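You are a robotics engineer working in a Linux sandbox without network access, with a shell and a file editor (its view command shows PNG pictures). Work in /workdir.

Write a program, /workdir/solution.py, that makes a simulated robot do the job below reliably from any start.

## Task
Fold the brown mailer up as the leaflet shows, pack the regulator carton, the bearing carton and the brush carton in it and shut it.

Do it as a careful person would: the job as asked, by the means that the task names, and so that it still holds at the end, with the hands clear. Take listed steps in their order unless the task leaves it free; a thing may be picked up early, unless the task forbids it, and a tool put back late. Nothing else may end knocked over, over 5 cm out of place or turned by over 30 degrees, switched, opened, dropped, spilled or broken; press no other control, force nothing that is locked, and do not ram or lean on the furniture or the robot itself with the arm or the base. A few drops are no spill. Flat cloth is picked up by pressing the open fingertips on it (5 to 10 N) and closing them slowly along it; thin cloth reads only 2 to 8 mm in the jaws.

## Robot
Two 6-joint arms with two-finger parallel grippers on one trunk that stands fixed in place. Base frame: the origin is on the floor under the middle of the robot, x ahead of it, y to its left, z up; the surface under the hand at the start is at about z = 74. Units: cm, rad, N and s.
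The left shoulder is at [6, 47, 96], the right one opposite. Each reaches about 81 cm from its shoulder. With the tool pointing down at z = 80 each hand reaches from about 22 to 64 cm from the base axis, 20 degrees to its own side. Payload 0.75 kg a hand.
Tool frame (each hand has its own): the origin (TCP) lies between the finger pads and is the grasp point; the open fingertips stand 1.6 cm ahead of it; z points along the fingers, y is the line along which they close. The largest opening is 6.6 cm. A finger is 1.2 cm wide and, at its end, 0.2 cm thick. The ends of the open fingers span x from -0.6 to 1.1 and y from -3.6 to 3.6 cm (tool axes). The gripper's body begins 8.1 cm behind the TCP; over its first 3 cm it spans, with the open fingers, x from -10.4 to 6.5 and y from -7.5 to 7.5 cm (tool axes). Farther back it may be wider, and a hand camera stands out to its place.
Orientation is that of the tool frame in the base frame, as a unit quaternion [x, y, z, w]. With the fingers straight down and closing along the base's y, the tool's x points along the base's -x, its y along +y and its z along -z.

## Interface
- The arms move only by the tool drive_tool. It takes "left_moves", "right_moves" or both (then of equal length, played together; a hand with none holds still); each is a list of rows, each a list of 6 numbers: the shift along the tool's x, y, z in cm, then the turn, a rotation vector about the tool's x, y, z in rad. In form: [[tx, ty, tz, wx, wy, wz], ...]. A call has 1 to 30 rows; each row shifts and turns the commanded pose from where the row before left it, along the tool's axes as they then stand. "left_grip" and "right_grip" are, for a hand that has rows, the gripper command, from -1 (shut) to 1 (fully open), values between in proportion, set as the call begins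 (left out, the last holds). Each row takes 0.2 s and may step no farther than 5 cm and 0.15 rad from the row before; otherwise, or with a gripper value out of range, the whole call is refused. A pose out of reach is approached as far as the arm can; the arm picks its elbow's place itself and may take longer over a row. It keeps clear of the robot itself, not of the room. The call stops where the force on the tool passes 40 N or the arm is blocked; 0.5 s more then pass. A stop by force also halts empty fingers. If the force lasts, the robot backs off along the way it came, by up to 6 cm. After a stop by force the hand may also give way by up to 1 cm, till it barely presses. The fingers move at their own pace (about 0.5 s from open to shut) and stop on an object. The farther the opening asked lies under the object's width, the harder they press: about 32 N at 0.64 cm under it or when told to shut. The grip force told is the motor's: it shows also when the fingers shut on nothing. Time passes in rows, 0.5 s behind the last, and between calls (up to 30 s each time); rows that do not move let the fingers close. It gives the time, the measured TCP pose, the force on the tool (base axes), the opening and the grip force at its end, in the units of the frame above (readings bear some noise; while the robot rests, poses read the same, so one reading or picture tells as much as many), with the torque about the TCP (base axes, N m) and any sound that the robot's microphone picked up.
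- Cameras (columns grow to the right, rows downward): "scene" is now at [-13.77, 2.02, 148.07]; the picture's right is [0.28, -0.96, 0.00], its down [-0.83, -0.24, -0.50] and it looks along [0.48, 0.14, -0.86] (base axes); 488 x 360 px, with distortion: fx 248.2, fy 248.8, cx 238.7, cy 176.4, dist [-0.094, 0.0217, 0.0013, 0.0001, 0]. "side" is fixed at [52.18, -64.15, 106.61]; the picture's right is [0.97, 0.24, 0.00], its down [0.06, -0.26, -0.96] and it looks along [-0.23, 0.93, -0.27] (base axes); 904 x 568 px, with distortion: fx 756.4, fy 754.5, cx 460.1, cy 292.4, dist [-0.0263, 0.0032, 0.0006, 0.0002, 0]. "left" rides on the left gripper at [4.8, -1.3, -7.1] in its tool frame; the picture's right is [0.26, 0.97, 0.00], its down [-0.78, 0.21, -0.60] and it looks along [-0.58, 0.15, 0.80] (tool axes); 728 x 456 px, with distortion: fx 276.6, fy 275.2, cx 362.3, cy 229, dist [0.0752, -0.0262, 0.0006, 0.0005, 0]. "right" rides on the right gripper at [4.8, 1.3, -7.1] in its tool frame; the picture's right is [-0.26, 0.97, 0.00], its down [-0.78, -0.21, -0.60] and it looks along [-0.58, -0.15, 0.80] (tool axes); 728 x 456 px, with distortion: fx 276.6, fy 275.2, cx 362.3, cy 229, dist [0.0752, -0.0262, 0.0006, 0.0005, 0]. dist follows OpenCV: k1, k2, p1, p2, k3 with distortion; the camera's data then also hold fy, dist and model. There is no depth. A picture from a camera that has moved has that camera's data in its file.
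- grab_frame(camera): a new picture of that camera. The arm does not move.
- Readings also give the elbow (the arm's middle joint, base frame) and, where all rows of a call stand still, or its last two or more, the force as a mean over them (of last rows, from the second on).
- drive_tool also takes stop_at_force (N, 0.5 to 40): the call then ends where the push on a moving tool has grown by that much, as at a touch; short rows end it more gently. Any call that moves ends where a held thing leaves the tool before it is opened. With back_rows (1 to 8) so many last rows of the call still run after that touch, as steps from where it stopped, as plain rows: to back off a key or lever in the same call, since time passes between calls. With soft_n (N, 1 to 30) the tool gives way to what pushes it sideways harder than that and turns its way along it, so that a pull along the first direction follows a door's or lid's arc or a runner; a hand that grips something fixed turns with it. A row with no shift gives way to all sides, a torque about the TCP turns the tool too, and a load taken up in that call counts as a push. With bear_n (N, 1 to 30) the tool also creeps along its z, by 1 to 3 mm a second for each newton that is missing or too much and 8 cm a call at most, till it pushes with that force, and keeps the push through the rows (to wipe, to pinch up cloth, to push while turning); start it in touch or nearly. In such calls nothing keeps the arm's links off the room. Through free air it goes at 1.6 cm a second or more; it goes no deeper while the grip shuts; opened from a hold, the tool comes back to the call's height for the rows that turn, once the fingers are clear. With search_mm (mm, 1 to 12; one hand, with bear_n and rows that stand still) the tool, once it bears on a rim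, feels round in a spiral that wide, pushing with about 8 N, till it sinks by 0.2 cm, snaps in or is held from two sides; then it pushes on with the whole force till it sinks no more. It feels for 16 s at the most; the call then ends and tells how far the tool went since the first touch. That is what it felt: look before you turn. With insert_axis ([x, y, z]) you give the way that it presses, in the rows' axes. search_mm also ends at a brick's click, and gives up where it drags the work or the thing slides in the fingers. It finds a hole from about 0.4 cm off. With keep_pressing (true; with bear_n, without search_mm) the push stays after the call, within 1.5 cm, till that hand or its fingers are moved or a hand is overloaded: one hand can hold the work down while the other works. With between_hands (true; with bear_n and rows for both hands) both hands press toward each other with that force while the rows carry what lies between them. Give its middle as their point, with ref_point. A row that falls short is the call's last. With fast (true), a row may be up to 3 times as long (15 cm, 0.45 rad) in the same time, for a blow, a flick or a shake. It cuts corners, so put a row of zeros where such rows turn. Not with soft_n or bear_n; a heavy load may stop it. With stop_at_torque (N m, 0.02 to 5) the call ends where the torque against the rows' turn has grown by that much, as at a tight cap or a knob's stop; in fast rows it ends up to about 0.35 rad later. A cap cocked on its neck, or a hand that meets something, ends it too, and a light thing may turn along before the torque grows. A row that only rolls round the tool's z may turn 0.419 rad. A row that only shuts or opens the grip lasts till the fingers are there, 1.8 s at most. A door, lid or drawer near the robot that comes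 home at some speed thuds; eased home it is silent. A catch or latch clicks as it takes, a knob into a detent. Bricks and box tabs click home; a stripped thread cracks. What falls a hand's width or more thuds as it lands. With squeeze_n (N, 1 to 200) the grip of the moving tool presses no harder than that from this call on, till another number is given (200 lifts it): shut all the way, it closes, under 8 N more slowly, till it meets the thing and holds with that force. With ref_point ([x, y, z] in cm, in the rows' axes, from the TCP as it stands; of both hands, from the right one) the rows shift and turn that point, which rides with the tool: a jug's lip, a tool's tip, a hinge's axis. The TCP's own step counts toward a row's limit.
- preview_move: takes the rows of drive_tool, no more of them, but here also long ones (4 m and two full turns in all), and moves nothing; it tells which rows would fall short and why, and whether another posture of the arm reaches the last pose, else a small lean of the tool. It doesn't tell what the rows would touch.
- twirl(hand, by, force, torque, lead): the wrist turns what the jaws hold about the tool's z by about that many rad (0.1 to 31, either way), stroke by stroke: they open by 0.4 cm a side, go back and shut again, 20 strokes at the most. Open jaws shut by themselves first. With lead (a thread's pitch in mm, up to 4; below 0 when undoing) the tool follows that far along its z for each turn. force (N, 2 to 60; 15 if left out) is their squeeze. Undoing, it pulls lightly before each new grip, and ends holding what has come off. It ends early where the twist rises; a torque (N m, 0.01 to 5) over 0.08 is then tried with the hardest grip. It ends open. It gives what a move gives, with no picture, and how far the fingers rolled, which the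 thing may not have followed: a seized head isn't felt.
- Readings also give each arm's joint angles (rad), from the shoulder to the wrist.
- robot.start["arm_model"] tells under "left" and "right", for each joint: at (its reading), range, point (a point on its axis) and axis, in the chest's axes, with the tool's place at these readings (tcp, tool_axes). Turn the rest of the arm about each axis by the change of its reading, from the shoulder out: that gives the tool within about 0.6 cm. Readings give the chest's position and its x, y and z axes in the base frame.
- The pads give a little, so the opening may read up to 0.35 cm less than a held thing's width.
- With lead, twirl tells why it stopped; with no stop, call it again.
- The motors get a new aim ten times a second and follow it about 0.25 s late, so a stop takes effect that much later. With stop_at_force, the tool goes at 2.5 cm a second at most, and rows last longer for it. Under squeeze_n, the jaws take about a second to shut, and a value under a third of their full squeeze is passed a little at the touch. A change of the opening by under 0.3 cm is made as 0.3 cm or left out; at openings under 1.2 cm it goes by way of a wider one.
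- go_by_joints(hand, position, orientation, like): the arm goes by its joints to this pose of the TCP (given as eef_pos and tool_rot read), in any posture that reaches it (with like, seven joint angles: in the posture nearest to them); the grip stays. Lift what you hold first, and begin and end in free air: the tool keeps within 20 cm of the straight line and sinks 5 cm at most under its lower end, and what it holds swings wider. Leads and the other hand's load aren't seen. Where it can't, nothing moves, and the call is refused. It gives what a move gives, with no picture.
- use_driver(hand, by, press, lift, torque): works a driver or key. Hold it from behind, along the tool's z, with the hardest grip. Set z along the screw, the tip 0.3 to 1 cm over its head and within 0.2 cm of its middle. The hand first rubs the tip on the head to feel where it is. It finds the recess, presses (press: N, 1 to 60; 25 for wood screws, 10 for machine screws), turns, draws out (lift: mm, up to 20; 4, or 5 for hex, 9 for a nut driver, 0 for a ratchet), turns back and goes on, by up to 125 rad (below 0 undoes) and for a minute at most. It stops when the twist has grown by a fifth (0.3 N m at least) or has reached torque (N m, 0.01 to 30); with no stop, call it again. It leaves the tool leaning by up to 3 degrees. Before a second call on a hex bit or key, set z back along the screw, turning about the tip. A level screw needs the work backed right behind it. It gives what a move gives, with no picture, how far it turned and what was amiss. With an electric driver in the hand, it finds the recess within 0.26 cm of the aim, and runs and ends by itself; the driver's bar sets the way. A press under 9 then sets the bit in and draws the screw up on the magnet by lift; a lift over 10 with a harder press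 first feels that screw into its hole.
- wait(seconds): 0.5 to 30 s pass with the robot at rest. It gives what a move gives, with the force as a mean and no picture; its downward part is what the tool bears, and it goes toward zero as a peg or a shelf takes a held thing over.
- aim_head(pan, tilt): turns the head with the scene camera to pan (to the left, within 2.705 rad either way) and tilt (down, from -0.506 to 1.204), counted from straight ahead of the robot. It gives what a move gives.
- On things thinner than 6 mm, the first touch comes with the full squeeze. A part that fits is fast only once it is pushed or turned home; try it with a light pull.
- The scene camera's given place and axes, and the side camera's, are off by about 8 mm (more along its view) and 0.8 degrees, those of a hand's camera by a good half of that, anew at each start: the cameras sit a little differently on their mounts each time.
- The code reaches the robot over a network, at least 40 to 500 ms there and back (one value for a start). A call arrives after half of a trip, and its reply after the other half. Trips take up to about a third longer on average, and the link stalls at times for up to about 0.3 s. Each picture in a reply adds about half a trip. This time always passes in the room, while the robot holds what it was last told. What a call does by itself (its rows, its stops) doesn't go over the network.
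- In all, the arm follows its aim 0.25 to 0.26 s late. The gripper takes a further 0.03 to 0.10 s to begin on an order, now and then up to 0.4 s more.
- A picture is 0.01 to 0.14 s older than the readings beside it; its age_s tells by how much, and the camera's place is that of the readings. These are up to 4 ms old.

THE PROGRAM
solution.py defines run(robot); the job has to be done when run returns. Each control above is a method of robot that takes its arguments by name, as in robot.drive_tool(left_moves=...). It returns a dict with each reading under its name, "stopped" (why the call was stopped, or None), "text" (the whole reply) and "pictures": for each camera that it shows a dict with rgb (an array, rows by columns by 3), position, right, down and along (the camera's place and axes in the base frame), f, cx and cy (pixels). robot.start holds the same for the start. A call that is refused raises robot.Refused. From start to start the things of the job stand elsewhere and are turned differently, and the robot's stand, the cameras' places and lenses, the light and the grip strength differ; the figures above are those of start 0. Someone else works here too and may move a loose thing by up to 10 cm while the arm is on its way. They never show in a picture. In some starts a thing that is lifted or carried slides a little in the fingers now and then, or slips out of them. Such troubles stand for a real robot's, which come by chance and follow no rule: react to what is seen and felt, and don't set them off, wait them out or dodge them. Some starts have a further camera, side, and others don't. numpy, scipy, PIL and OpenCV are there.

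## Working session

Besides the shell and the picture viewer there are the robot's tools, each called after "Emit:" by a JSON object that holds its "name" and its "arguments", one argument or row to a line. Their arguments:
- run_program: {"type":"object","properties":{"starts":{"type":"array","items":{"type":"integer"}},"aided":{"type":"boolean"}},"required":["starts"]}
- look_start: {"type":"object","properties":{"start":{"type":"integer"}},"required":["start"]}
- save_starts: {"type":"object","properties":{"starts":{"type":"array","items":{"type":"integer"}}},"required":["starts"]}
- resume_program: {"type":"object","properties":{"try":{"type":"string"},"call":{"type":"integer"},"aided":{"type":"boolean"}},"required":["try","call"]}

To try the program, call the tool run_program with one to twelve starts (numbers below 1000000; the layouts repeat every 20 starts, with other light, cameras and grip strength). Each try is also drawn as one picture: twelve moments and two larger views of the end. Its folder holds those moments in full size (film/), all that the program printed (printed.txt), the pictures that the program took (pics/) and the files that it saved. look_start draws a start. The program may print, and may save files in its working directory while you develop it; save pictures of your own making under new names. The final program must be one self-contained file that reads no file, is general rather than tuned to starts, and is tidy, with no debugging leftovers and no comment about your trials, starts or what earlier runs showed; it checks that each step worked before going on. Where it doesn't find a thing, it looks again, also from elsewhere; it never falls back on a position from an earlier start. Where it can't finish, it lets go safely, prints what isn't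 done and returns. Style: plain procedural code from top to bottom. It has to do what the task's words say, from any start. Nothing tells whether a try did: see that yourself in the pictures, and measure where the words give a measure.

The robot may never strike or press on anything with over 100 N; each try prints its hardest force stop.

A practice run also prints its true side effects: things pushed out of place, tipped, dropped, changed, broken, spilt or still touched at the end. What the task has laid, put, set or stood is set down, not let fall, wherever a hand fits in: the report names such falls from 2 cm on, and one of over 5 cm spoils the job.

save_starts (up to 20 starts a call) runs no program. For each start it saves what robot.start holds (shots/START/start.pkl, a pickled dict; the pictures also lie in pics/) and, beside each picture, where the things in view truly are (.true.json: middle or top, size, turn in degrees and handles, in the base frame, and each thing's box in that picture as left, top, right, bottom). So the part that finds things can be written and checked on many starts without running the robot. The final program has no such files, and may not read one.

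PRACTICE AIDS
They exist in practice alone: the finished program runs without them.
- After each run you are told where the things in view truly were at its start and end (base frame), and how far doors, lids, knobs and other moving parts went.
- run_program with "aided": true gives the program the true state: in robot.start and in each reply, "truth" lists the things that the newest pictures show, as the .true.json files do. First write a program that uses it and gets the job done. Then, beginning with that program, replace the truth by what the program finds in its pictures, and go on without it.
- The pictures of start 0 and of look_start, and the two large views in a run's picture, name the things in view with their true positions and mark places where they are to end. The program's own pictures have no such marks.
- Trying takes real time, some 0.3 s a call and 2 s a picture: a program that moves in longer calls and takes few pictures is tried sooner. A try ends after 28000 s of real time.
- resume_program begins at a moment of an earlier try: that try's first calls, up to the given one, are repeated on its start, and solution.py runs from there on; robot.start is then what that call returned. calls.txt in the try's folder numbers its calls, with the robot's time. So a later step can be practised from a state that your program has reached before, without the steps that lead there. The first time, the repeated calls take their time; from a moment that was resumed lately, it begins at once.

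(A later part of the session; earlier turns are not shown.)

```bash
cd /workdir && sed -n 1,520p mailer.py
```

```text
"""Fold a mailer up from its flat blank, pack three cartons in it and shut it.

Units are cm, N and degrees; joint angles and yaws are in rad.
A pose is (fingertip, rotation) or (fingertip, rotation, force that the hand is to exert).
A place on the bench is (x, y, yaw). The mailer's own frame has its origin on the bench under the
middle of the base, with u to the right, v toward the lid and z up.
"""
import re
from itertools import product

import cv2
import numpy as np
from scipy.ndimage import map_coordinates
from scipy.optimize import least_squares, minimize
from scipy.spatial import cKDTree
from scipy.spatial.transform import Rotation

S = {}  # What is known about the robot and the bench; begin() lists the entries.


class Stuck(Exception):
    """A step cannot be done."""


# ---------------------------------------------------------------- vectors

U, V, UP = np.eye(3)


def vec(*values):
    return np.array(values, float)


def unit(v):
    return v / np.linalg.norm(v)


def cos(a):
    return np.cos(np.radians(a))


def sin(a):
    return np.sin(np.radians(a))


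def turn(axis, a):
    return Rotation.from_rotvec(np.radians(a) * unit(axis)).as_matrix()


def ry(rad):
    c, s = np.cos(rad), np.sin(rad)
    return np.array([[c, 0, s], [0, 1, 0], [-s, 0, c]])


def rz(rad):
    c, s = np.cos(rad), np.sin(rad)
    return np.array([[c, -s, 0], [s, c, 0], [0, 0, 1]])


def rotation_between(a, b):
    return Rotation.from_matrix(a.T @ b).as_rotvec()


# ---------------------------------------------------------------- the arms' kinematics

SIDE = {'left': -1.0, 'right': 1.0}
OTHER = {'left': 'right', 'right': 'left'}
UPPER_ARM, ELBOW_BEND, FOREARM, HAND, FINGERTIP = 30.594, 0.1974, 30.0, 19.97, 1.6
Q_LOW = vec(-3.05, -1.81, 0.035, -3.05, -1.83, -3.05)
Q_HIGH = vec(3.05, 1.221, 3.10, 3.05, 2.19, 3.05)
STIFFNESS = vec(80, 280, 300, 40, 130, 20)  # N m per rad
SLACK = vec(0.002, 0.010, 0.009, 0.005, 0.006, 0.004)  # how far friction holds each joint back
OPEN, SHUT = 6.6, 0.0
TABLE = 74.0


def shoulder(h):
    return vec(6, -47 * SIDE[h], 96)


def links(h, q):
    """The elbow, the wrist, and the axes of the shoulder, the forearm and the tool."""
    base = rz(SIDE[h] * q[0])
    elbow = shoulder(h) + base @ ry(q[1] + ELBOW_BEND)[:, 2] * UPPER_ARM
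    fore = base @ ry(q[1] + q[2]) @ rz(SIDE[h] * q[3])
    return elbow, elbow + fore[:, 2] * FOREARM, base, fore, fore @ ry(q[4]) @ rz(SIDE[h] * q[5])


def tcp_at(h, q):
    _, wrist, _, _, R = links(h, q)
    return wrist + R[:, 2] * HAND, R


def tip_at(h, q):
    p, R = tcp_at(h, q)
    return p + FINGERTIP * R[:, 2], R


def jacobian(h, q, p):
    elbow, wrist, base, fore, R = links(h, q)
    axes = vec(SIDE[h] * UP, base[:, 1], base[:, 1], SIDE[h] * fore[:, 2], fore[:, 1], SIDE[h] * R[:, 2])
    return np.cross(axes, p - vec(shoulder(h), shoulder(h), elbow, wrist, wrist, wrist)).T


def joints_for(h, pose, near=None):
    """Elbow-up joint angles for a pose, whatever the joints' limits; None if it is too far."""
    p, R = pose[:2]
    d = p - R[:, 2] * (HAND + FINGERTIP) - shoulder(h)
    bearing, out, far = np.arctan2(d[1], d[0]), np.hypot(d[0], d[1]), np.linalg.norm(d)
    if far > UPPER_ARM + FOREARM - 0.02:
        return None
    upper = np.arctan2(out, d[2]) - np.arccos((UPPER_ARM ** 2 + far ** 2 - FOREARM ** 2) / (2 * UPPER_ARM * far))
    fore = np.arctan2(out - UPPER_ARM * np.sin(upper), d[2] - UPPER_ARM * np.cos(upper))
    M = (rz(bearing) @ ry(fore)).T @ R
    postures = [vec(SIDE[h] * bearing, upper - ELBOW_BEND, fore - upper + ELBOW_BEND,
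                    SIDE[h] * np.arctan2(k * M[1, 2], k * M[0, 2]), k * np.arccos(np.clip(M[2, 2], -1, 1)),
                    SIDE[h] * np.arctan2(k * M[2, 1], -k * M[2, 0])) for k in (1, -1)]
    return postures[0] if near is None else min(postures, key=lambda q: abs(q - near).sum())


def solve(h, pose, near=None):
    """Joint angles within the limits for a pose; the tool may lean a little to get there."""
    low, high = Q_LOW + S['offset'][h] + 0.02, Q_HIGH + S['offset'][h] - 0.02
    q = joints_for(h, pose, near)
    if q is not None and (q > low).all() and (q < high).all() and (near is None or abs(q - near).max() < 1):
        return q

    def miss(q):
        p, R = tip_at(h, q)
        return np.r_[p - pose[0], 2 * rotation_between(R, pose[1])]

    closer = joints_for(h, (pose[0] + 4 * unit(shoulder(h) - pose[0]), pose[1]))
    for guess in [g for g in (near, q, closer) if g is not None][:1]:
        fit = least_squares(miss, np.clip(guess, low, high), bounds=(low, high))
        if np.linalg.norm(fit.fun) < 0.36:
            return fit.x
    raise Stuck(f'the {h} hand cannot reach {pose[0].round(1)}')


def reaches(h, pose, spare=1.5):
    """Whether a pose lies well within the arm's reach, with the wrist bent."""
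    q = joints_for(h, pose)
    return (q is not None and (q > Q_LOW + 0.1).all() and (q < Q_HIGH - 0.08).all() and q[4] > 0.28
            and np.linalg.norm(links(h, q)[1] - shoulder(h)) < UPPER_ARM + FOREARM - spare)


# ---------------------------------------------------------------- moving the arms

def read_pose(h):
    return vec(*S['reading'][h + '_eef_pos']), Rotation.from_quat(S['reading'][h + '_tool_rot']).as_matrix()


def width(h):
    return S['reading'][h + '_grip_width']


def pinches_card(h):
    return 0.05 < width(h) < 0.6


def joints(h):
    """The true joint angles: the readings and the offsets that the cameras have shown."""
    q = vec(*S['reading'][h + '_joint angles'])[[0, 1, 3, 4, 5, 6]]
    p = tcp_at(h, q)[0]
    return q + np.linalg.pinv(jacobian(h, q, p), 0.05) @ (read_pose(h)[0] - p) + S['offset'][h]


def tip(h):
    return tip_at(h, joints(h))


def aim(h):
    return (*tip_at(h, S['aim'][h]), S['push'][h])


def force_of(pose):
    return pose[2] if len(pose) > 2 else np.zeros(3)


def between(a, b, share):
    R = a[1] @ Rotation.from_rotvec(rotation_between(a[1], b[1]) * share).as_matrix()
    return a[0] + (b[0] - a[0]) * share, R, force_of(a) + (force_of(b) - force_of(a)) * share


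def lifted(pose, up, back=0):
    return pose[0] + UP * up - pose[1][:, 2] * back, pose[1]


def take_stock(h):
    """Go on from where the hand is, as the robot does after a stop."""
    S['aim'][h], S['command'][h] = joints(h), read_pose(h)
    S['lead'][h], S['push'][h] = np.zeros(6), np.zeros(3)


def fill_in(h, path, step):
    """One pose for each row along a path."""
    poses = [aim(h)]
    for goal in path:
        start = poses[-1]
        shift = np.linalg.norm(goal[0] - start[0]) / step
        load = np.linalg.norm((force_of(goal) - force_of(start)) * (1, 1, 0.5)) / 7
        twist = np.linalg.norm(rotation_between(start[1], goal[1])) / 0.105
        count = int(np.ceil(max(1, shift + load, twist)))
        poses += [between(start, goal, (i + 1) / count) for i in range(count)]
    return poses[1:]


def plan_rows(h, poses):
    """(joints, lead, command, force) for now and for each row that leads through these poses.

    The command runs ahead of the joints' friction and bends their springs by the force wanted.
    """
    plan = [(S['aim'][h], S['lead'][h], S['command'][h], S['push'][h])]
    for pose in poses:
        before, lead, last, _ = plan[-1]
        q = solve(h, pose, before)
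        lead = np.clip(lead + 4 * (q - before), -SLACK, SLACK)
        flex = jacobian(h, q, pose[0]).T @ pose[2] / 100 / STIFFNESS
        command = tcp_at(h, q + lead + flex - S['offset'][h])
        count = 1 + int(max(np.linalg.norm(command[0] - last[0]) / 4.9,
                            np.linalg.norm(rotation_between(last[1], command[1])) / 0.147))
        plan += [(q, lead, between(last, command, (i + 1) / count)[:2], pose[2]) for i in range(count)]
    return plan


def drive(h, commands, options):
    """Send one call through these commanded poses, and tell why it ended early, if it did."""
    rows = [np.r_[a[1].T @ (b[0] - a[0]), rotation_between(a[1], b[1])].round(5).tolist()
            for a, b in zip(commands, commands[1:])]
    reply = S['robot'].drive_tool(**{h + '_moves': rows}, **options)
    S['reading'] = reply
    S['clicks'] += reply['text'].count('click')
    return reply['text'] if reply['stopped'] or 'short by' in reply['text'] else None


def move(h, path, jaws=None, step=3.0, free=False, **options):
    """Move along a list of poses, by step cm a row, and tell whether the hand got through.

    jaws is the opening to take. A move that ends in free air also learns how far the arm sags.
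    """
    plan = plan_rows(h, fill_in(h, path, step))
    if jaws is not None:
        options[h + '_grip'] = min(1.0, 2 * jaws / OPEN - 1)
    for first in range(0, len(plan) - 1, 30):
        part = plan[first:first + 31]
        try:
            stop = drive(h, [row[2] for row in part], options)
        except S['robot'].Refused:
            return False
        if stop:
            take_stock(h)
            row = re.search(r'in row (\d+).*held thing left', stop)
            if row:
                rest = [(*tip_at(h, q), force) for q, _, _, force in plan[first + int(row[1]):]]
                return move(h, rest, jaws, step, free, **options)
            if 'force on the tool' in stop and S['push'][OTHER[h]].any():
                hold = aim(OTHER[h])
                take_stock(OTHER[h])
                move(OTHER[h], [hold], step=0.5)
            return False
        S['aim'][h], S['lead'][h], S['command'][h], S['push'][h] = part[-1]
    if free:
        S['command'][h] = between(S['command'][h], tcp_at(h, joints(h) - S['offset'][h] + S['lead'][h]), 0.7)[:2]
    return True


def swing(h, a, b, stride=0.11):
    """The poses on the straight way from one set of joint angles to another."""
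    return [tip_at(h, q) for q in np.linspace(a, b, 2 + int(abs(b - a).max() / stride))[1:]]


def goto(h, pose, jaws=None):
    move(h, swing(h, S['aim'][h], solve(h, pose)) + [pose[:2]], jaws, step=4.0, free=True)


def descend(h, pose, heights, jaws=None):
    for height in heights:
        move(h, [lifted(pose, height)], jaws, step=1.0, free=True)


def track(h, path, step=0.8):
    """Follow a path pose by pose, and make up for how far the hand lags."""
    extra = np.zeros(3)
    for p, R, _ in path:
        move(h, [(p + extra, R)], step=step)
        extra = extra + 0.8 * (p - tip(h)[0])
        extra *= 2 / max(2, np.linalg.norm(extra))


def press(h, force):
    """Press with a force from where the fingers are."""
    S['aim'][h], S['lead'][h] = joints(h), np.zeros(6)
    move(h, [(*tip(h), force)])


def lift_off(h, height):
    move(h, [tip(h), lifted(tip(h), height)], free=True)


def pinch(h, pose, rows=5):
    move(h, [pose] * rows, SHUT)
    return pinches_card(h)


# ---------------------------------------------------------------- the tool's attitudes

def tool(h, yaw, tilt, roll=0):
    """Fingers tilted from the vertical so that they point in from the hand's own side of the mailer."""
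    s = SIDE[h]
    z = -vec(s * cos(yaw) * sin(tilt), sin(yaw) * sin(tilt), cos(tilt))
    x = vec(s * sin(yaw), -cos(yaw), 0)
    return np.column_stack([x, np.cross(z, x), z]) @ rz(np.radians(-s * roll))


def leaning(out, tilt, mount, aside=0):
    """Fingers that close along out and lean toward it, the gripper's bulky side toward mount."""
    z = -(out * sin(tilt) + UP * cos(tilt))
    x = np.cross(UP, out)
    x = -x * np.sign(x @ mount)
    return turn(np.cross(UP, -x), aside) @ np.column_stack([x, np.cross(z, x), z])


def pointing(back, mount):
    """Fingers that point away from back, the gripper's bulky side toward mount."""
    z = -unit(back)
    x = -unit(mount - z * (mount @ z))
    return np.column_stack([x, np.cross(z, x), z])


def across(R, out):
    """The direction from the finger that lies toward out to the other one."""
    return -R[:, 1] * np.sign(R[:, 1] @ out)


def swung(pose, hinge, axis, a):
    M = turn(axis, a)
    return hinge + M @ (pose[0] - hinge), M @ pose[1]


# ---------------------------------------------------------------- the mailer and the cartons

CARTONS = {'regulator': (8.5, 5.2, 2.0), 'bearing': (4.6, 4.6, 1.7), 'brush': (6.2, 3.6, 1.6)}
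MID_CARD = 0.15
WALL_V, TUCK_V = 5.65, 23.51  # the hinges of the front and back walls, and of the tuck flap


def draw_blank():
    """Each panel's parent, a point of its hinge, the way from there into it, and its outline."""
    def whole(half):
        return half + [(-u, v) for u, v in half[::-1]]

    panels = {
        'base': (None, (0, 0), (0, 1), whole([(8.82, -5.65), (8.82, 5.65)])),
        'front': ('base', (0, -5.65), (0, -1),
                  whole([(8.5, -5.65), (8.5, -12.55), (1.05, -12.55), (0.7, -11.8), (0.1, -11.5)])),
        'back': ('base', (0, 5.65), (0, 1), whole([(8.5, 5.65), (8.5, 12.55)])),
        'lid': ('back', (0, 12.55), (0, 1), whole([(7.7, 12.55), (7.7, 23.51)])),
        'tuck': ('lid', (0, 23.51), (0, 1),
                 whole([(7.26, 23.51), (7.26, 27.4), (7.08, 28.3), (6.6, 29.05), (5.9, 29.55), (5.0, 29.72)]))}
    ear = [(8.5, 5.83), (13.8, 5.83), (13.8, 10.73), (11.35, 12.13), (8.5, 12.3)]
    wing = [(7.7, 12.7), (9.62, 13.23), (11.24, 14.37), (12.63, 15.88), (13.72, 17.49), (13.71, 20.69), (7.7, 22.8)]
    for h, s in SIDE.items():
        for name, parent, outline in (
                ('front_ear', 'front', [(u, -v) for u, v in ear]), ('back_ear', 'back', ear), ('wing', 'lid', wing),
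                ('outer', 'base', [(8.82, -5.78), (15.72, -5.78), (15.72, 5.78), (8.82, 5.78)]),
                ('top', h + '_outer', [(15.72, -5.45), (16.4, -5.45), (16.4, 5.45), (15.72, 5.45)]),
                ('inner', h + '_top', [(16.4, -5.4), (23.18, -5.1), (23.18, 5.1), (16.4, 5.4)])):
            panels[f'{h}_{name}'] = parent, (s * outline[0][0], 0), (s, 0), [(s * u, v) for u, v in outline]
    return panels


def trace_rim(outline):
    """Points along an outline, the way that it runs there, and which of them are off the corners."""
    corner = vec(*outline)
    side = np.roll(corner, -1, 0) - corner
    sense = np.sign((corner[:, 0] * side[:, 1] - corner[:, 1] * side[:, 0]).sum())
    rows = vec(*[(*(p + d * t), MID_CARD, *(d / n * sense), 0, min(t, 1 - t) * n > 0.25)
                 for p, d, n in zip(corner, side, np.linalg.norm(side, axis=1))
                 for t in np.arange(0, 1, 1 / np.ceil(n / 0.5))])
    return rows[:, :3], rows[:, 3:6], rows[:, 6] > 0


PANELS = draw_blank()
RIMS = {name: trace_rim(panel[3]) for name, panel in PANELS.items()}
LID_PANELS = ('back', 'lid', 'tuck', 'left_wing', 'right_wing', 'left_back_ear', 'right_back_ear')


def side_angles(h, outer, top, inner):
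    return {h + '_outer': outer, h + '_top': top, h + '_inner': inner}


def locked_side(h):
    return {**side_angles(h, 90, 90, 90), h + '_front_ear': 90, h + '_back_ear': 90, 'front': 90}


TRAY = {**locked_side('left'), **locked_side('right'), 'back': 90}


def folded(name, angles):
    """The rotation and shift that take a panel from the flat blank to where these folds put it."""
    parent, hinge, out, _ = PANELS[name]
    if parent is None:
        return np.eye(3), np.zeros(3)
    R0, t0 = folded(parent, angles)
    hinge = vec(*hinge, MID_CARD)
    R = turn(vec(out[1], -out[0], 0), angles.get(name, 0))
    return R0 @ R, R0 @ (hinge - R @ hinge) + t0


def placed(name, place, angles):
    R, t = folded(name, angles)
    return rz(place[2]) @ R, rz(place[2]) @ t + vec(*place[:2], TABLE)


def rim_points(name, place, angles):
    R, t = placed(name, place, angles)
    return RIMS[name][0] @ R.T + t


def at(p, R, force=(0, 0, 0)):
    """A pose that is given in the mailer's frame."""
    B = rz(S['place'][2])
    return vec(*S['place'][:2], TABLE) + B @ p, B @ R, B @ force


def local_pose(h):
    (p, R), B = tip(h), rz(S['place'][2])
    return (p - vec(*S['place'][:2], TABLE)) @ B, B.T @ R


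def local_tip(h):
    return local_pose(h)[0]


def cuboid(kind, spot):
    corners = vec(*product((-0.5, 0.5), (-0.5, 0.5), (0, 1))) * CARTONS[kind]
    return corners @ rz(spot[2]).T + vec(*spot[:2], TABLE)


# ---------------------------------------------------------------- reading pictures

# The estimate has 33 numbers: the mailer's place, then each camera's errors. These are the offsets of
# the arm's six joints (for a hand's camera), and the shift and turn of the camera on its mount.
ERRORS_OF = {'left': slice(3, 15), 'right': slice(15, 27), 'scene': slice(27, 33)}
HAND_SPREAD = [0.015, 0.02, 0.02, 0.04, 0.04, 0.05] + [0.35] * 3 + [0.009] * 3
FIRST_SPREAD = vec(3, 3, 0.1, *HAND_SPREAD * 2, *[0.9] * 3, *[0.015] * 3)
GRID = np.stack([*np.meshgrid(np.arange(-5, 95, 0.5), np.arange(-65, 85, 0.5), indexing='ij'),
                 np.full((200, 300), TABLE)], -1)


def colours(rgb):
    """Sort the pixels by their colour against the bench's, and give a map for finding card edges."""
    f = cv2.GaussianBlur(rgb.astype(np.float32), (0, 0), 0.7) + 4
    red, yellow, light = np.log(f[..., 0] / f[..., 1]), np.log(f[..., 1] / f[..., 2]), f[..., 1]
    green = (abs(red - yellow + 0.38) < 0.11) & (abs(red + yellow + 0.08) < 0.3) & (light > 70)
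    red0, yellow0, light0 = [np.median(c[green]) if green.sum() > 300 else usual
                             for c, usual in ((red, -0.23), (yellow, 0.15), (light, 130))]
    red, yellow, lit = red - red0, yellow - yellow0, light > 0.36 * light0
    return {'edge': f[..., 0] - np.exp(red0 + 0.185) * light,
            'bench': lit & (abs(red) < 0.12) & (abs(yellow) < 0.11),
            'card': lit & (red > 0.27) & (red < 0.6) & (yellow > 0.02) & (yellow < 0.36),
            'label': (light > 1.25 * light0) & (red > 0.08) & (red < 0.3) & (yellow < 0.02) & (yellow > -0.3),
            'regulator': (yellow < -0.3) & (red < 0.1) & (f[..., 2] > 0.45 * light0),
            'bearing': lit & (yellow > 0.42) & (red > 0.1),
            'brush': (light > 0.3 * light0) & (red < -0.14) & (yellow > -0.02)}


def shoot(camera):
    picture = S['robot'].grab_frame(camera=camera)['pictures'][camera]
    q = joints(camera) - S['offset'][camera] if camera in SIDE else None
    return {**picture, **colours(picture['rgb']), 'camera': camera, 'q': q}


def lens(pic, errors=None):
    """A function that takes points to the picture's pixels, and the camera's true position."""
    camera = pic['camera']
    errors = S['estimate'][ERRORS_OF[camera]] if errors is None else errors
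    eye = pic['position']
    mount = axes = np.column_stack([pic['right'], pic['down'], pic['along']])
    if camera in SIDE:
        (p0, R0), (p, mount) = tcp_at(camera, pic['q']), tcp_at(camera, pic['q'] + errors[:6])
        eye, axes = p + mount @ R0.T @ (eye - p0), mount @ R0.T @ axes
    eye, axes = eye + mount @ errors[-6:-3], Rotation.from_rotvec(mount @ errors[-3:]).as_matrix() @ axes
    k1, k2, p1, p2, k3 = pic['dist']

    def project(points):
        seen = (points - eye) @ axes
        depth = np.maximum(seen[..., 2], 0.5)
        x, y = seen[..., 0] / depth, seen[..., 1] / depth
        r = np.minimum(x * x + y * y, 2.9)
        gain, within = 1 + r * (k1 + r * (k2 + r * k3)), r < 2.9
        column = x * gain + within * (2 * p1 * x * y + p2 * (r + 2 * x * x))
        row = y * gain + within * (p1 * (r + 2 * y * y) + 2 * p2 * x * y)
        return np.stack([pic['f'] * column + pic['cx'], pic['fy'] * row + pic['cy']], -1)

    return project, eye


def sample(image, pixels, outside=0.0):
    return map_coordinates(image.astype(np.float32), [pixels[..., 1], pixels[..., 0]], order=1, cval=outside)


def plan_view(pic, image, height=0):
    """A picture's content on the grid of the bench."""
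    return sample(image, lens(pic)[0](GRID + height * UP))


def cell_of(points):
    return (points[..., 1::-1] - GRID[0, 0, 1::-1]) * 2


def value_at(points, chart):
    return sample(chart, cell_of(points))


def disc(cells):
    return cv2.getStructuringElement(cv2.MORPH_ELLIPSE, (cells, cells))


def silhouette(project, place, angles, shape):
```

```bash
cd /workdir && sed -n 520,1050p mailer.py
```

```text
def silhouette(project, place, angles, shape):
    mask = np.zeros(shape, np.uint8)
    for name in PANELS:
        cv2.fillPoly(mask, [(project(rim_points(name, place, angles)) * 4).round().astype(np.int32)], 1, shift=2)
    return mask


def misfit(pic, project, place, angles):
    """The share of the mailer's expected silhouette that the picture contradicts."""
    mask = silhouette(project, place, angles, pic['card'].shape)
    margin = 8 if pic['camera'] in SIDE else 4
    narrow, wide = np.ones((margin + 1,) * 2), np.ones((6 * margin + 1,) * 2)
    inside, around = cv2.erode(mask, narrow) > 0, cv2.dilate(mask, wide) > cv2.dilate(mask, narrow)
    return (pic['bench'][inside].sum() + pic['card'][around].sum()) / (pic['card'][inside].sum() + 1)


def outline(project, eye, place, angles, shape, skip):
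    """The points on the mailer's silhouette: their panels, places in the blank, pixels and normals."""
    parts = []
    for name, (points, along, use) in RIMS.items():
        R, t = placed(name, place, angles)
        out, to_eye = np.cross(along, UP), (eye - t) @ R - points
        points = points + np.outer(MID_CARD * np.sign(to_eye[:, 2]) * ((to_eye * out).sum(1) < 0), UP)
        pixels, ahead, beyond = [project((points + 0.1 * d) @ R.T + t) for d in (0, along, out)]
        normals = (ahead - pixels)[:, ::-1] * (1, -1)
        normals /= np.linalg.norm(normals, axis=1)[:, None] + 1e-9
        normals *= np.sign(((beyond - pixels) * normals).sum(1))[:, None]
        if name not in skip:
            parts.append((np.full(use.sum(), name), points[use], pixels[use], normals[use]))
    names, points, pixels, normals = [np.concatenate(column) for column in zip(*parts)]
    mask = silhouette(project, place, angles, shape)
    free = ((sample(mask, pixels + 3 * normals, 1) < 0.3) & (sample(mask, pixels + 6 * normals, 1) < 0.3)
            & (sample(mask, pixels - 3 * normals) > 0.7))
    return names[free], points[free], pixels[free], normals[free]


def find_edges(pic, pixels, normals, reach):
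    """Where card meets bench along each normal: whether it does, and how many pixels off."""
    offsets = np.arange(-reach - 3, reach + 3.1, 0.5)
    lines = pixels[:, None] + normals[:, None] * offsets[:, None]
    offsets, level = offsets[6:-6], sample(pic['edge'], lines)
    fitting = (sample(pic['card'], lines) > 0.5)[:, :-12] & (sample(pic['bench'], lines) > 0.5)[:, 12:]
    drop = level[:, 4:-8] - level[:, 8:-4]
    i, j = np.arange(len(drop)), (drop * fitting * (1 - 0.4 * abs(offsets) / reach)).argmax(1)
    good = fitting[i, j] & (drop[i, j] > 5) & (j > 0) & (j < len(offsets) - 1)
    j = np.clip(j, 1, len(offsets) - 2)
    bend = np.minimum(drop[i, j - 1] - 2 * drop[i, j] + drop[i, j + 1], -1e-3)
    return good, offsets[j] + np.clip(0.25 * (drop[i, j - 1] - drop[i, j + 1]) / bend, -1, 1)


def locate(pic, loose, learn, skip):
    """Fit the mailer to a picture, as one step of a Kalman filter, and tell whether it fits.

    loose names the folds to be measured, each with its uncertainty. With learn, the errors of the
    camera and its arm are kept as well.
    """
    on_hand = pic['camera'] in SIDE
    own = np.arange(33)[ERRORS_OF[pic['camera']]]
    start = np.r_[S['place'], S['estimate'][3:], np.zeros(6), [S['angles'][name] for name in loose]]
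    wobble = [0.05] * 3 + [0.003 if on_hand else 0.0003] * 3
    prior = np.diag(np.r_[np.zeros(33), wobble, list(loose.values())] ** 2)
    prior[:33, :33] = S['covariance']
    trust = np.linalg.inv(prior)

    def model(x):
        errors = x[own]
        errors[-6:] += x[33:39]
        return *lens(pic, errors), x[:3], {**S['angles'], **dict(zip(loose, x[39:]))}

    def pixels_of(x, names, points):
        project, _, place, angles = model(x)
        world = np.zeros_like(points)
        for name in set(names):
            R, t = placed(name, place, angles)
            world[names == name] = points[names == name] @ R.T + t
        return project(world)

    x = start.copy()
    for reach in (36, 28, 20, 12, 8, 5, 3, 3) if on_hand else (8, 6, 4, 3, 2, 2):
        rim = outline(*model(x), pic['card'].shape, skip)
        good, miss = find_edges(pic, *rim[2:], reach)
        if good.sum() < 12:
            return False
        names, points, pixels, normals, miss = [column[good] for column in (*rim, miss)]
        slopes = np.zeros((len(points), len(x)))
        for i in (0, 1, 2, *own, *range(33, len(x))):
            slopes[:, i] = ((pixels_of(x + 1e-4 * np.eye(len(x))[i], names, points) - pixels) * normals).sum(1) / 1e-4
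        change, scale = np.zeros(len(x)), max(0.8, reach / 5)
        for leeway in (3, 2, 1, 1, 1, 1):
            weights = 0.3 / scale ** 2 / (1 + ((miss - slopes @ change) / (scale * leeway)) ** 2)
            information = slopes.T @ (slopes * weights[:, None]) + trust
            change = np.linalg.solve(information, slopes.T @ (weights * miss) + trust @ (start - x))
        x += change
    project, _, place, angles = model(x)
    if (abs(miss - slopes @ change) < 1.5).sum() < 20 or misfit(pic, project, place, angles) > 0.12:
        return False
    covariance = np.linalg.inv(information)
    S['place'] = place
    for name, spread in zip(loose, np.sqrt(np.diag(covariance))[39:]):
        if spread < loose[name] / 3:
            S['angles'][name] = angles[name]
    if learn:
        S['estimate'], S['covariance'] = x[:33], covariance[:33, :33]
        for h in SIDE:
            S['aim'][h] = S['aim'][h] + x[ERRORS_OF[h]][:6] - S['offset'][h]
            S['offset'][h] = x[ERRORS_OF[h]][:6]
    else:
        S['covariance'][:3, :3] = covariance[:3, :3]
    return True


def reconsider(pic, doubts):
    """Take over any of these other states of the folds that suits the picture clearly better."""
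    project, before = lens(pic)[0], S['angles']

    def agreement(angles):
        inside = silhouette(project, S['place'], angles, pic['card'].shape) > 0
        return pic['card'][inside].sum() - pic['bench'][inside].sum()

    for doubt in doubts:
        if agreement({**S['angles'], **doubt}) > 1.012 * agreement(S['angles']):
            S['angles'] = {**S['angles'], **doubt}
    return S['angles'] is not before


def unsure(shift, yaw):
    """Allow for the mailer having moved."""
    S['covariance'][:3] = 0
    S['covariance'][:, :3] = 0
    S['covariance'][:3, :3] = np.diag(vec(shift, shift, yaw) ** 2)


def find_mailer(pic, span):
    """The score and place of the best match of the mailer, turned by up to span from where it was."""
    view = cv2.copyMakeBorder(plan_view(pic, pic['card']) - plan_view(pic, pic['bench']), *[80] * 4,
                              cv2.BORDER_CONSTANT)
    eye, best = lens(pic)[1], (0, None)

    def project(points):
        on_bench = eye + (points - eye) * (TABLE - eye[2]) / (points[:, 2:] - eye[2])
        return cell_of(on_bench) - cell_of(S['place']) + 80

    for yaw in S['place'][2] + np.radians(np.arange(-span, span, 3)):
        shape = silhouette(project, vec(*S['place'][:2], yaw), S['angles'], (161, 161))
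        pattern = (2.0 * shape - cv2.dilate(shape, np.ones((9, 9)))).astype(np.float32)
        score = cv2.matchTemplate(view, pattern, cv2.TM_CCORR) / shape.sum()
        cell = np.unravel_index(score.argmax(), score.shape)
        if score[cell] > best[0]:
            best = score[cell], vec(*GRID[cell][:2], yaw)
    return best


def chart_bench(pic):
    """How far each cell of the grid lies inside the bench's edge."""
    top = (plan_view(pic, pic['bench'] | pic['card']) > 0.5).astype(np.uint8)
    _, labels, stats, _ = cv2.connectedComponentsWithStats(cv2.morphologyEx(top, cv2.MORPH_OPEN, np.ones((5, 5))))
    cells = np.argwhere(labels == 1 + stats[1:, cv2.CC_STAT_AREA].argmax())[:, ::-1].astype(np.int32)
    bench = cv2.fillConvexPoly(np.zeros_like(top), cv2.convexHull(cells), 1)
    return (cv2.distanceTransform(bench, cv2.DIST_L2, 5) - cv2.distanceTransform(1 - bench, cv2.DIST_L2, 5)) / 2


def chart_things(pic, inland):
    """A height for all else on the bench. Large white things are stands, which rise from their near edge."""
    things = (plan_view(pic, pic['bench'] | pic['card']) < 0.5).astype(np.uint8)
    things = cv2.morphologyEx(things, cv2.MORPH_OPEN, disc(4))
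    white = ((plan_view(pic, pic['label']) > 0.5) & (inland > 0)).astype(np.uint8)
    white = cv2.morphologyEx(cv2.morphologyEx(white, cv2.MORPH_CLOSE, disc(3)), cv2.MORPH_OPEN, disc(3))
    stands, off_foot = np.zeros_like(white), np.ones_like(white)
    for contour in cv2.findContours(white, cv2.RETR_EXTERNAL, cv2.CHAIN_APPROX_SIMPLE)[0]:
        if cv2.contourArea(contour) < 250:
            continue
        hull = cv2.approxPolyDP(cv2.convexHull(contour), 2, True)[:, 0]
        cv2.fillConvexPoly(stands, hull, 1)
        for a, b in zip(hull, np.roll(hull, -1, 0)):
            if unit((b - a)[::-1] * (1, -1)) @ unit(cell_of(pic['position']) - (a + b) / 2) > 0.7:
                cv2.line(off_foot, a.tolist(), b.tolist(), 0)
    tall = cv2.dilate(stands * np.minimum(1.1 * cv2.distanceTransform(off_foot, cv2.DIST_L2, 3), 28), disc(7))
    return np.maximum(2.5 * (things | stands) * (inland > 1.2), tall)


def find_carton(pic, kind, near):
    """The score and place of the best match of a carton and its label, close to near if that is given."""
    project, (length, breadth, height) = lens(pic)[0], CARTONS[kind]
    body, label = [cv2.blur(plan_view(pic, pic[colour], height), (9, 9)) for colour in (kind, 'label')]
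    on_paper = cv2.blur(plan_view(pic, pic['label'] | pic['card'], height), (25, 25)) > 0.6
    hint = np.sqrt(np.maximum(body * label, 0)) * ~on_paper
    if near is not None:
        hint *= np.linalg.norm(GRID[..., :2] - near[:2], axis=-1) < 14
    if hint.max() < 0.08:
        return -1, None
    guess = GRID[np.unravel_index(hint.argmax(), hint.shape)]
    window = project(guess + vec(*product((-7, 7), (-7, 7), (0, height))))
    low, high = np.maximum(window.min(0), 0).astype(int), np.minimum(window.max(0), pic['card'].shape[::-1]).astype(int)
    stride = max(1, int(np.sqrt(np.prod(high - low) / 6000)))
    rows, columns = np.mgrid[low[1]:high[1]:stride, low[0]:high[0]:stride].reshape(2, -1)
    other = np.any([pic[colour] for colour in ('card', *CARTONS) if colour != kind], 0) + 0.05
    as_body = (pic[kind] - 0.3 * pic['label'] - 0.6 * pic['bench'] - other)[rows, columns]
    as_label = (pic['label'] - 0.3 * pic[kind] - 1.0 * pic['bench'] - other)[rows, columns]
    pixels = np.c_[columns, rows]
    sticker = vec(*product((-0.45 * length, 0.45 * length), (-0.18 * breadth, 0.41 * breadth), (height,)))

    def hull_of(points):
        return cv2.convexHull(project(points).astype(np.float32))[:, 0]

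    def covered(points):
        hull = hull_of(points)
        sides = np.roll(hull, -1, 0) - hull
        normals = sides[:, ::-1] * (1, -1) / (np.linalg.norm(sides, axis=1)[:, None] + 1e-6)
        return np.clip(0.5 - (pixels @ normals.T - (hull * normals).sum(1)).max(1) / (1.5 * stride), 0, 1)

    def cost(spot):
        label = sticker @ rz(spot[2]).T + vec(*spot[:2], TABLE)
        return (as_body - as_label) @ covered(label) - as_body @ covered(cuboid(kind, spot))

    shifts = np.linspace(-3, 3, 5)
    seeds = sorted(vec(*guess[:2], 0) + vec(*product(shifts, shifts, np.arange(12) * np.pi / 6)), key=cost)[:4]
    if near is not None:
        seeds += [near, near + UP * np.pi]
    simplex = np.vstack([np.zeros(3), np.diag([1, 1, 0.3])])
    fits = [minimize(cost, seed, method='Nelder-Mead',
                     options={'initial_simplex': seed + simplex, 'xatol': 0.02, 'fatol': 0.5}) for seed in seeds]
    best = min(fits, key=lambda fit: fit.fun)
    return -best.fun * stride ** 2 / (cv2.contourArea(hull_of(cuboid(kind, best.x))) + 1), best.x


# ---------------------------------------------------------------- keeping clear

# The gripper from its fingertips, in the tool's axes: its corners, and balls (x, y, z, radius) that cover it.
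CORNERS = vec(*[(x, y * k, z) for k in (-1, 1) for x, y, z in (
    (3.5, 7.5, -9.6), (-3.5, 7.5, -9.6), (3.5, 7.5, -12), (-3.5, 7.5, -12), (6.5, 2.8, -9.6), (6.5, 2.8, -11.6),
    (-8, 2.7, -10.9), (-12, 2.7, -10.9), (-12, 2.7, -15.6), (3, 4, -5.3), (-2.6, 4, -5.3))])
BALLS = vec((0, -3.3, -2.5, 2), (0, 3.3, -2.5, 2), (0, -3.1, -6.5, 3), (0, 3.1, -6.5, 3), (0, -4.5, -11, 3.6),
            (0, 0, -11, 3.6), (0, 4.5, -11, 3.6), (4.1, 0, -10.6, 2.6), (-6, 0, -13, 3.3), (-9.3, 0, -13.3, 3.6),
            (0, 0, -16, 3.6), (0, 0, -21.6, 3.6))
BEAM_X, BEAM_Z = 17.7, 83.3  # the upper front edge of the robot's own beam
SQUARE = rz(-np.pi / 2)  # the axes of a mailer that faces the robot


def parked(h):
    return vec(30, -33 * SIDE[h], 96), SQUARE @ tool(h, 0, 5, 100)


def headroom(pose):
    """How far the gripper stays off the things on the bench and the robot's beam."""
    points = CORNERS @ pose[1].T + pose[0]
    off_beam = np.hypot(np.maximum(points[:, 0] - BEAM_X, 0), np.maximum(points[:, 2] - BEAM_Z, 0)) - 0.9
    return min((points[:, 2] - TABLE - value_at(points, S['heights'])).min(), off_beam.min())


def raised_panels(place=None, angles=None):
    """A search tree of the points of the mailer that stand off the bench."""
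    place, angles = (S['place'], S['angles']) if place is None else (place, angles)
    rims = [rim_points(name, place, angles) for name in PANELS]
    points = np.vstack(rims + [(rim + rim.mean(0)) / 2 for rim in rims])
    return cKDTree(np.vstack([points[points[:, 2] > TABLE + 1], np.zeros(3)]))


def gap(h, pose, panels, load=0):
    """How far the gripper, the forearm and a load of that radius stay off the mailer."""
    q = joints_for(h, pose)
    if q is None:
        return -9
    elbow, wrist = links(h, q)[:2]
    centres = np.vstack([BALLS[:, :3] @ pose[1].T + pose[0], np.linspace(wrist, elbow, 9)[1:], pose[0] + UP * load / 2])
    return (panels.query(centres)[0] - np.r_[BALLS[:, 3], [3.4] * 8, load]).min()


def routes(h, goal):
    """Lists of joint angles that lead to a pose: straight, over the top, and by ever wider detours."""
    def high(pose, z):
        return vec(*pose[0][:2], max(pose[0][2], z)), pose[1]

    start, first, last = aim(h)[:2], S['aim'][h], solve(h, goal)
    midway = shoulder(h) + unit((start[0] + goal[0] - 2 * shoulder(h)) * (1, 1, 0)) * 42 - 6 * UP, parked(h)[1]
    for stops in ([], [high(start, 88), high(goal, 88)], [midway], [high(start, 90), parked(h)]):
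        if all(reaches(h, stop, 0.5) for stop in stops):
            yield [first, *[solve(h, stop) for stop in stops], last]
    for rise, aside, share, roll in product((0.05, 0.2, 0.35), (0.12, 0.25, 0.4), (0.2, 0.55), (0, 0.5, 1)):
        q = first + (last - first) * vec(*[share] * 5, roll) - (aside, rise, 0, 0, 0, 0)
        yield [first, q, last]


def travel(h, goal, jaws=None, load=0):
    """Go to a pose by the first route that is clear, or else by the clearest."""
    def clearance(pose):
        return min(headroom(pose), gap(h, pose, panels, load),
                   pose[0][2] - TABLE - value_at(pose[0][None], S['heights'])[0] - load / 3)

    panels, best = raised_panels(), (np.inf, [])
    for route in routes(h, goal):
        path = [pose for a, b in zip(route, route[1:]) for pose in swing(h, a, b, 0.09)]
        risk = sum(max(0, 0.8 - clearance(pose)) ** 2 for pose in path)
        if risk < 0.8 * best[0]:
            best = risk, path
        if risk < 0.1:
            break
    return move(h, best[1] + [goal[:2]], jaws, step=4.0, free=True)


def park(h):
    if np.linalg.norm(tip(h)[0] - parked(h)[0]) > 4:
        travel(h, parked(h), OPEN)


# ---------------------------------------------------------------- looking

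# Places for the mailer: where the left hand reaches its flat tuck flap, where the lid can be raised by
# that flap, where both hands reach all round it, and where both reach into the tray.
HANDY, NEAR = vec(27, 10, -1.2), vec(30, 18, -np.pi / 2)
FOLDING, PACKING = vec(38.5, 7, -np.pi / 2), vec(33.2, 1.8, -np.pi / 2)


def sight(camera, loose=None, doubts=(), learn=False, skip=()):
    """Take a picture and find the mailer in it, close to where it is thought to be."""
    pic = shoot(camera)
    found = locate(pic, loose or {}, learn, skip)
    return locate(pic, loose or {}, learn, skip) if reconsider(pic, doubts) else found


def search(loose=None, doubts=(), span=45, learn=False):
    """Find the mailer wherever it lies with the head's camera, turning the head if need be."""
    pan, tilt = S['robot'].start['head pan, tilt']
    for shift in (0, 0.4, -0.4):
        if shift:
            S['robot'].aim_head(pan=pan + shift, tilt=tilt)
        pic = shoot('scene')
        score, place = find_mailer(pic, span)
        if score > 0.25:
            S['place'] = place
            unsure(1, 0.06)
            reconsider(pic, doubts)
            locate(pic, loose or {}, learn, ())
            return pic
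    raise Stuck('the mailer is not to be seen')


def watch_pose(h):
    return at(vec(SIDE[h] * 21, -2.5, 15), tool(h, 0, 28, 90))


def glance(h, loose=None, doubts=(), pose=None):
    """Measure the mailer with a hand's camera from beside it. If it is not there, search and look again."""
    for attempt in (1, 2, 3):
        goto(h, at(*pose) if pose else watch_pose(h), OPEN)
        unsure(0.6, 0.04)
        if sight(h, {name: spread * attempt for name, spread in (loose or {}).items()}, doubts, learn=True):
            break
        before = S['place']
        pic = search(loose, doubts)
        if attempt == 1 and is_at(before):
            S['place'] = before
    else:
        if misfit(pic, lens(pic)[0], S['place'], S['angles']) > 0.15:
            raise Stuck('the mailer does not look as it should')
    S['place_for'][h] = S['place']


def is_at(place):
    return np.linalg.norm((S['place'] - place) * (1, 1, 15)) < 2


def inland(u, v, place):
    """How far a point of the mailer would lie inside the bench's edge."""
    return value_at((rz(place[2]) @ vec(u, v, 0) + place)[None], S['inland'])[0]


def survey():
    """Find the blank, calibrate both arms on it, chart the bench and choose where to work."""
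    for h in sorted(SIDE, key=lambda h: tip(h)[0][1] * SIDE[h]):
        goto(h, parked(h), OPEN)
    pic = search(span=180, learn=True)
    x, y, _ = at(5 * V, np.eye(3))[0]
    for h, s in SIDE.items():
        centre = vec(np.clip(x, 33, 38), -s * np.clip(-s * y, -8, 22), TABLE)
        for u, v, distance, *attitude in ((8, 0, 21, 0, 5, 0), (2, 6, 22, 15, 42, 25), (2, -3, 24, -5, 57, 80),
                                          (13, 0, 18, 0, 12, 90), (9, -2, 15, -10, 8, 150)):
            R = SQUARE @ tool(h, *attitude)
            pose = centre + SQUARE @ vec(s * u, v, 0) - distance * R[:, 2], R
            if reaches(h, pose):
                goto(h, pose)
                if not sight(h, learn=True):
                    search()
                    sight(h, learn=True)
        goto(h, parked(h))
    S['inland'] = chart_bench(pic)
    S['things'] = S['heights'] = chart_things(pic, S['inland'])
    for name, first, shift, u, v, margin in (('folding', FOLDING, (1.7, 1.2, 0), 14.8, 0, 6),
                                             ('packing', PACKING, (2.8, -0.2, 0), 3, -5, 5.5)):
        places = np.linspace(first, first + shift, 9)
        S[name] = next((place for place in places if inland(u, v, place) > margin), places[-1])


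def spy(camera, kind, near=None):
    """A carton's place in a new picture, with the yaw closest to near's; None if it is not in view."""
    score, spot = find_carton(shoot(camera), kind, near)
    if score < (0.27 if camera in SIDE else 0):
        return None
    period = np.pi / 2 if CARTONS[kind][0] == CARTONS[kind][1] else np.pi
    return spot if near is None else spot + UP * period * round((near[2] - spot[2]) / period)


def seek(kind):
    """Find a carton anywhere on the bench: with the head's camera, else with the hands'."""
    for h in SIDE:
        park(h)
    spot = spy('scene', kind)
    for yaw, h in product((-40, -75), ('right', 'left')):
        if spot is None:
            goto(h, (parked(h)[0] + vec(6, 8 * SIDE[h], 0), SQUARE @ tool(h, yaw, 50, 90)))
            spot = spy(h, kind)
            goto(h, parked(h))
    if spot is None:
        raise Stuck(f'the {kind} carton is not to be seen')
    S['cartons'][kind] = spot


# ---------------------------------------------------------------- handling the cartons

SLOTS = {'regulator': (-3.0, 0.5, 0.3), 'bearing': (-3.2, -1.1, 2.3), 'brush': (3.8, -0.7, 0.3)}
SKEWS = {'regulator': (0,), 'bearing': (0, -10, 10), 'brush': (0, -12, 12, -22, 22)}
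PACKING_V = -1.5  # where the fingers enter the tray, so that the gripper misses the lid


def paint(chart, points, value=1):
    cv2.fillConvexPoly(chart, cv2.convexHull((cell_of(points) * 4).round().astype(np.int32)), value, shift=2)


def chart_cartons(but=None):
    S['heights'] = S['things'].copy()
    for kind, spot in S['cartons'].items():
        if kind != but:
            paint(S['heights'], cuboid(kind, spot), CARTONS[kind][2])


def footprints(kind, spots, ends=0.0, sides=0.0):
    """Points that cover a carton at each of these places, with a margin at its ends and its sides."""
    half = vec(*CARTONS[kind][:2]) / 2 + (ends, sides)
    u, v = (vec(*product(np.linspace(-1, 1, 11), np.linspace(-1, 1, 9))) * half).T
    c, s = np.cos(spots[:, 2:]), np.sin(spots[:, 2:])
    return np.stack([spots[:, :1] + c * u - s * v, spots[:, 1:2] + s * u + c * v], -1)


def on_bench(kind, spots):
    return (value_at(spots, S['inland']) > 2.8) & (value_at(footprints(kind, spots), S['inland']).min(1) > -1)


def free_spots(kind, banned):
    """All places where a carton and the fingers beside it have room."""
    chart_cartons(but=kind)
    taken = ((S['heights'] > 0.5) | (banned > 0) | (S['inland'] < 0)).astype(np.uint8)
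    free = cv2.dilate(taken, disc(int(2 * CARTONS[kind][1]) | 1)) == 0
    spots = vec(*[(x, y, yaw) for x, y, _ in GRID[::2, ::2][free[::2, ::2]] if x < 72
                  for yaw in np.radians(np.arange(-180, 180, 22.5))]).reshape(-1, 3)
    spots = spots[on_bench(kind, spots) & (value_at(footprints(kind, spots, 1.1, 1.1), banned).max(1) < 0.5)]
    return spots[value_at(footprints(kind, spots, 1.2, 2), S['heights']).max(1) < 0.5]


def astride(yaw, lean, mount, tilt=0):
    """Fingers on either side of a carton, the hand leaning along it."""
    along = rz(yaw)[:, 0]
    return turn(along, tilt) @ pointing(UP * cos(lean) + along * sin(lean), along * mount)


def over(pose):
    return lifted(pose, 3, 5)


def workable(h, pose, panels, spare=1.3):
    return all(reaches(h, p, spare) and headroom(p) > 0.9 and gap(h, p, panels) > 0.8 for p in (pose, over(pose)))


def grasp_pose(job, spot):
    """The hand's pose with the carton at this place."""
    p = vec(*spot[:2], job['height']) + job['along'] * rz(spot[2])[:, 0]
    return p, astride(spot[2], job['lean'], job['mount'], job['tilt'])


def grasps(kind, spot):
    """The ways to take a carton, the most upright and square ones first."""
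    chart_cartons(but=kind)
    panels, (length, breadth, _) = raised_panels(), CARTONS[kind]
    ways = product((0, 12, 22, 30, 38, 45), SKEWS[kind], (0, -8, 8), range(0, 360, 90 if length == breadth else 180),
                   (-1, 1), SIDE)
    for lean, skew, tilt, yaw, mount, h in sorted(ways, key=lambda way: way[0] + 2 * abs(way[1]) + 4 * abs(way[2])):
        job = dict(hand=h, lean=lean, mount=mount, tilt=tilt, height=TABLE + 0.65 + 0.5 * sin(lean),
                   along=(SLOTS[kind][1] - PACKING_V) * mount - 0.7 * sin(lean))
        p, R = job['pose'] = grasp_pose(job, spot + UP * np.radians(yaw + skew))
        fingers = p + np.outer((-1, 1), R[:, 1]) * (breadth / 2 + 0.8)
        if workable(h, job['pose'], panels) and value_at(fingers, S['heights']).max() < 1.5:
            yield job


def plan_shift(kind, spot, banned):
    """A grasp and a place near by where the carton is out of the way and can be fetched again later."""
    spots, jobs, tried = free_spots(kind, banned), [], set()
    obstacles = raised_panels(), raised_panels(S['packing'], TRAY)
    for job in grasps(kind, spot):
        h, lean = job['hand'], job['lean']
        if (h, lean, job['mount']) in tried:
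            continue
        tried.add((h, lean, job['mount']))
        to_arm = shoulder(h)[:2] - spots[:, :2]
        far = np.linalg.norm(to_arm, axis=1)
        facing = (to_arm[:, 0] * np.cos(spots[:, 2]) + to_arm[:, 1] * np.sin(spots[:, 2])) / far
        cost = np.linalg.norm(spots[:, :2] - spot[:2], axis=1) + 0.7 * np.maximum(far - 54, 0) + 0.3 * lean - 2 * facing
        order = np.argsort(cost)
        for i in order[(far < 58.5 + 21 * sin(lean) * facing)[order]][:500]:
            if all(workable(h, grasp_pose(job, spots[i]), panels, 2) for panels in obstacles):
                jobs.append(dict(job, goal=spots[i], cost=cost[i]))
                break
    return min(jobs, key=lambda job: job['cost'], default=None)


def plan_rake(kind, spot):
    """A way to draw a carton 8 cm closer with a fingertip on its top."""
    chart_cartons(but=kind)
    panels = raised_panels()
    for heights, beyond, lean, aside, h in product((S['heights'], S['things']), (0.9, 0.2), (20, 28, 35, 42, 48),
                                                   (0, 15, -15, 30, -30, 45, -45), SIDE):
        yaw = np.arctan2(*(shoulder(h)[:2] - spot[:2])[::-1]) + np.radians(aside)
        pose = vec(*spot[:2], TABLE + CARTONS[kind][2] + 0.3) - beyond * rz(yaw)[:, 0], astride(yaw, lean, -1)
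        end = pose[0] + 8 * rz(yaw)[:, 0], astride(yaw, lean - 8, -1)
        lane = spot + np.outer((3, 5.5, 8), rz(yaw)[:, 0])
        if (workable(h, pose, panels, 1.0) and workable(h, end, panels, 1.0) and on_bench(kind, lane).all()
                and value_at(footprints(kind, lane, 0.5, 0.5), heights).max() < 0.5):
            return dict(hand=h, pose=pose, end=end, goal=lane[-1])
    return None


def approach(kind, plan):
    """Bring a hand over a carton and plan anew from its camera's view. None if there is no plan."""
```

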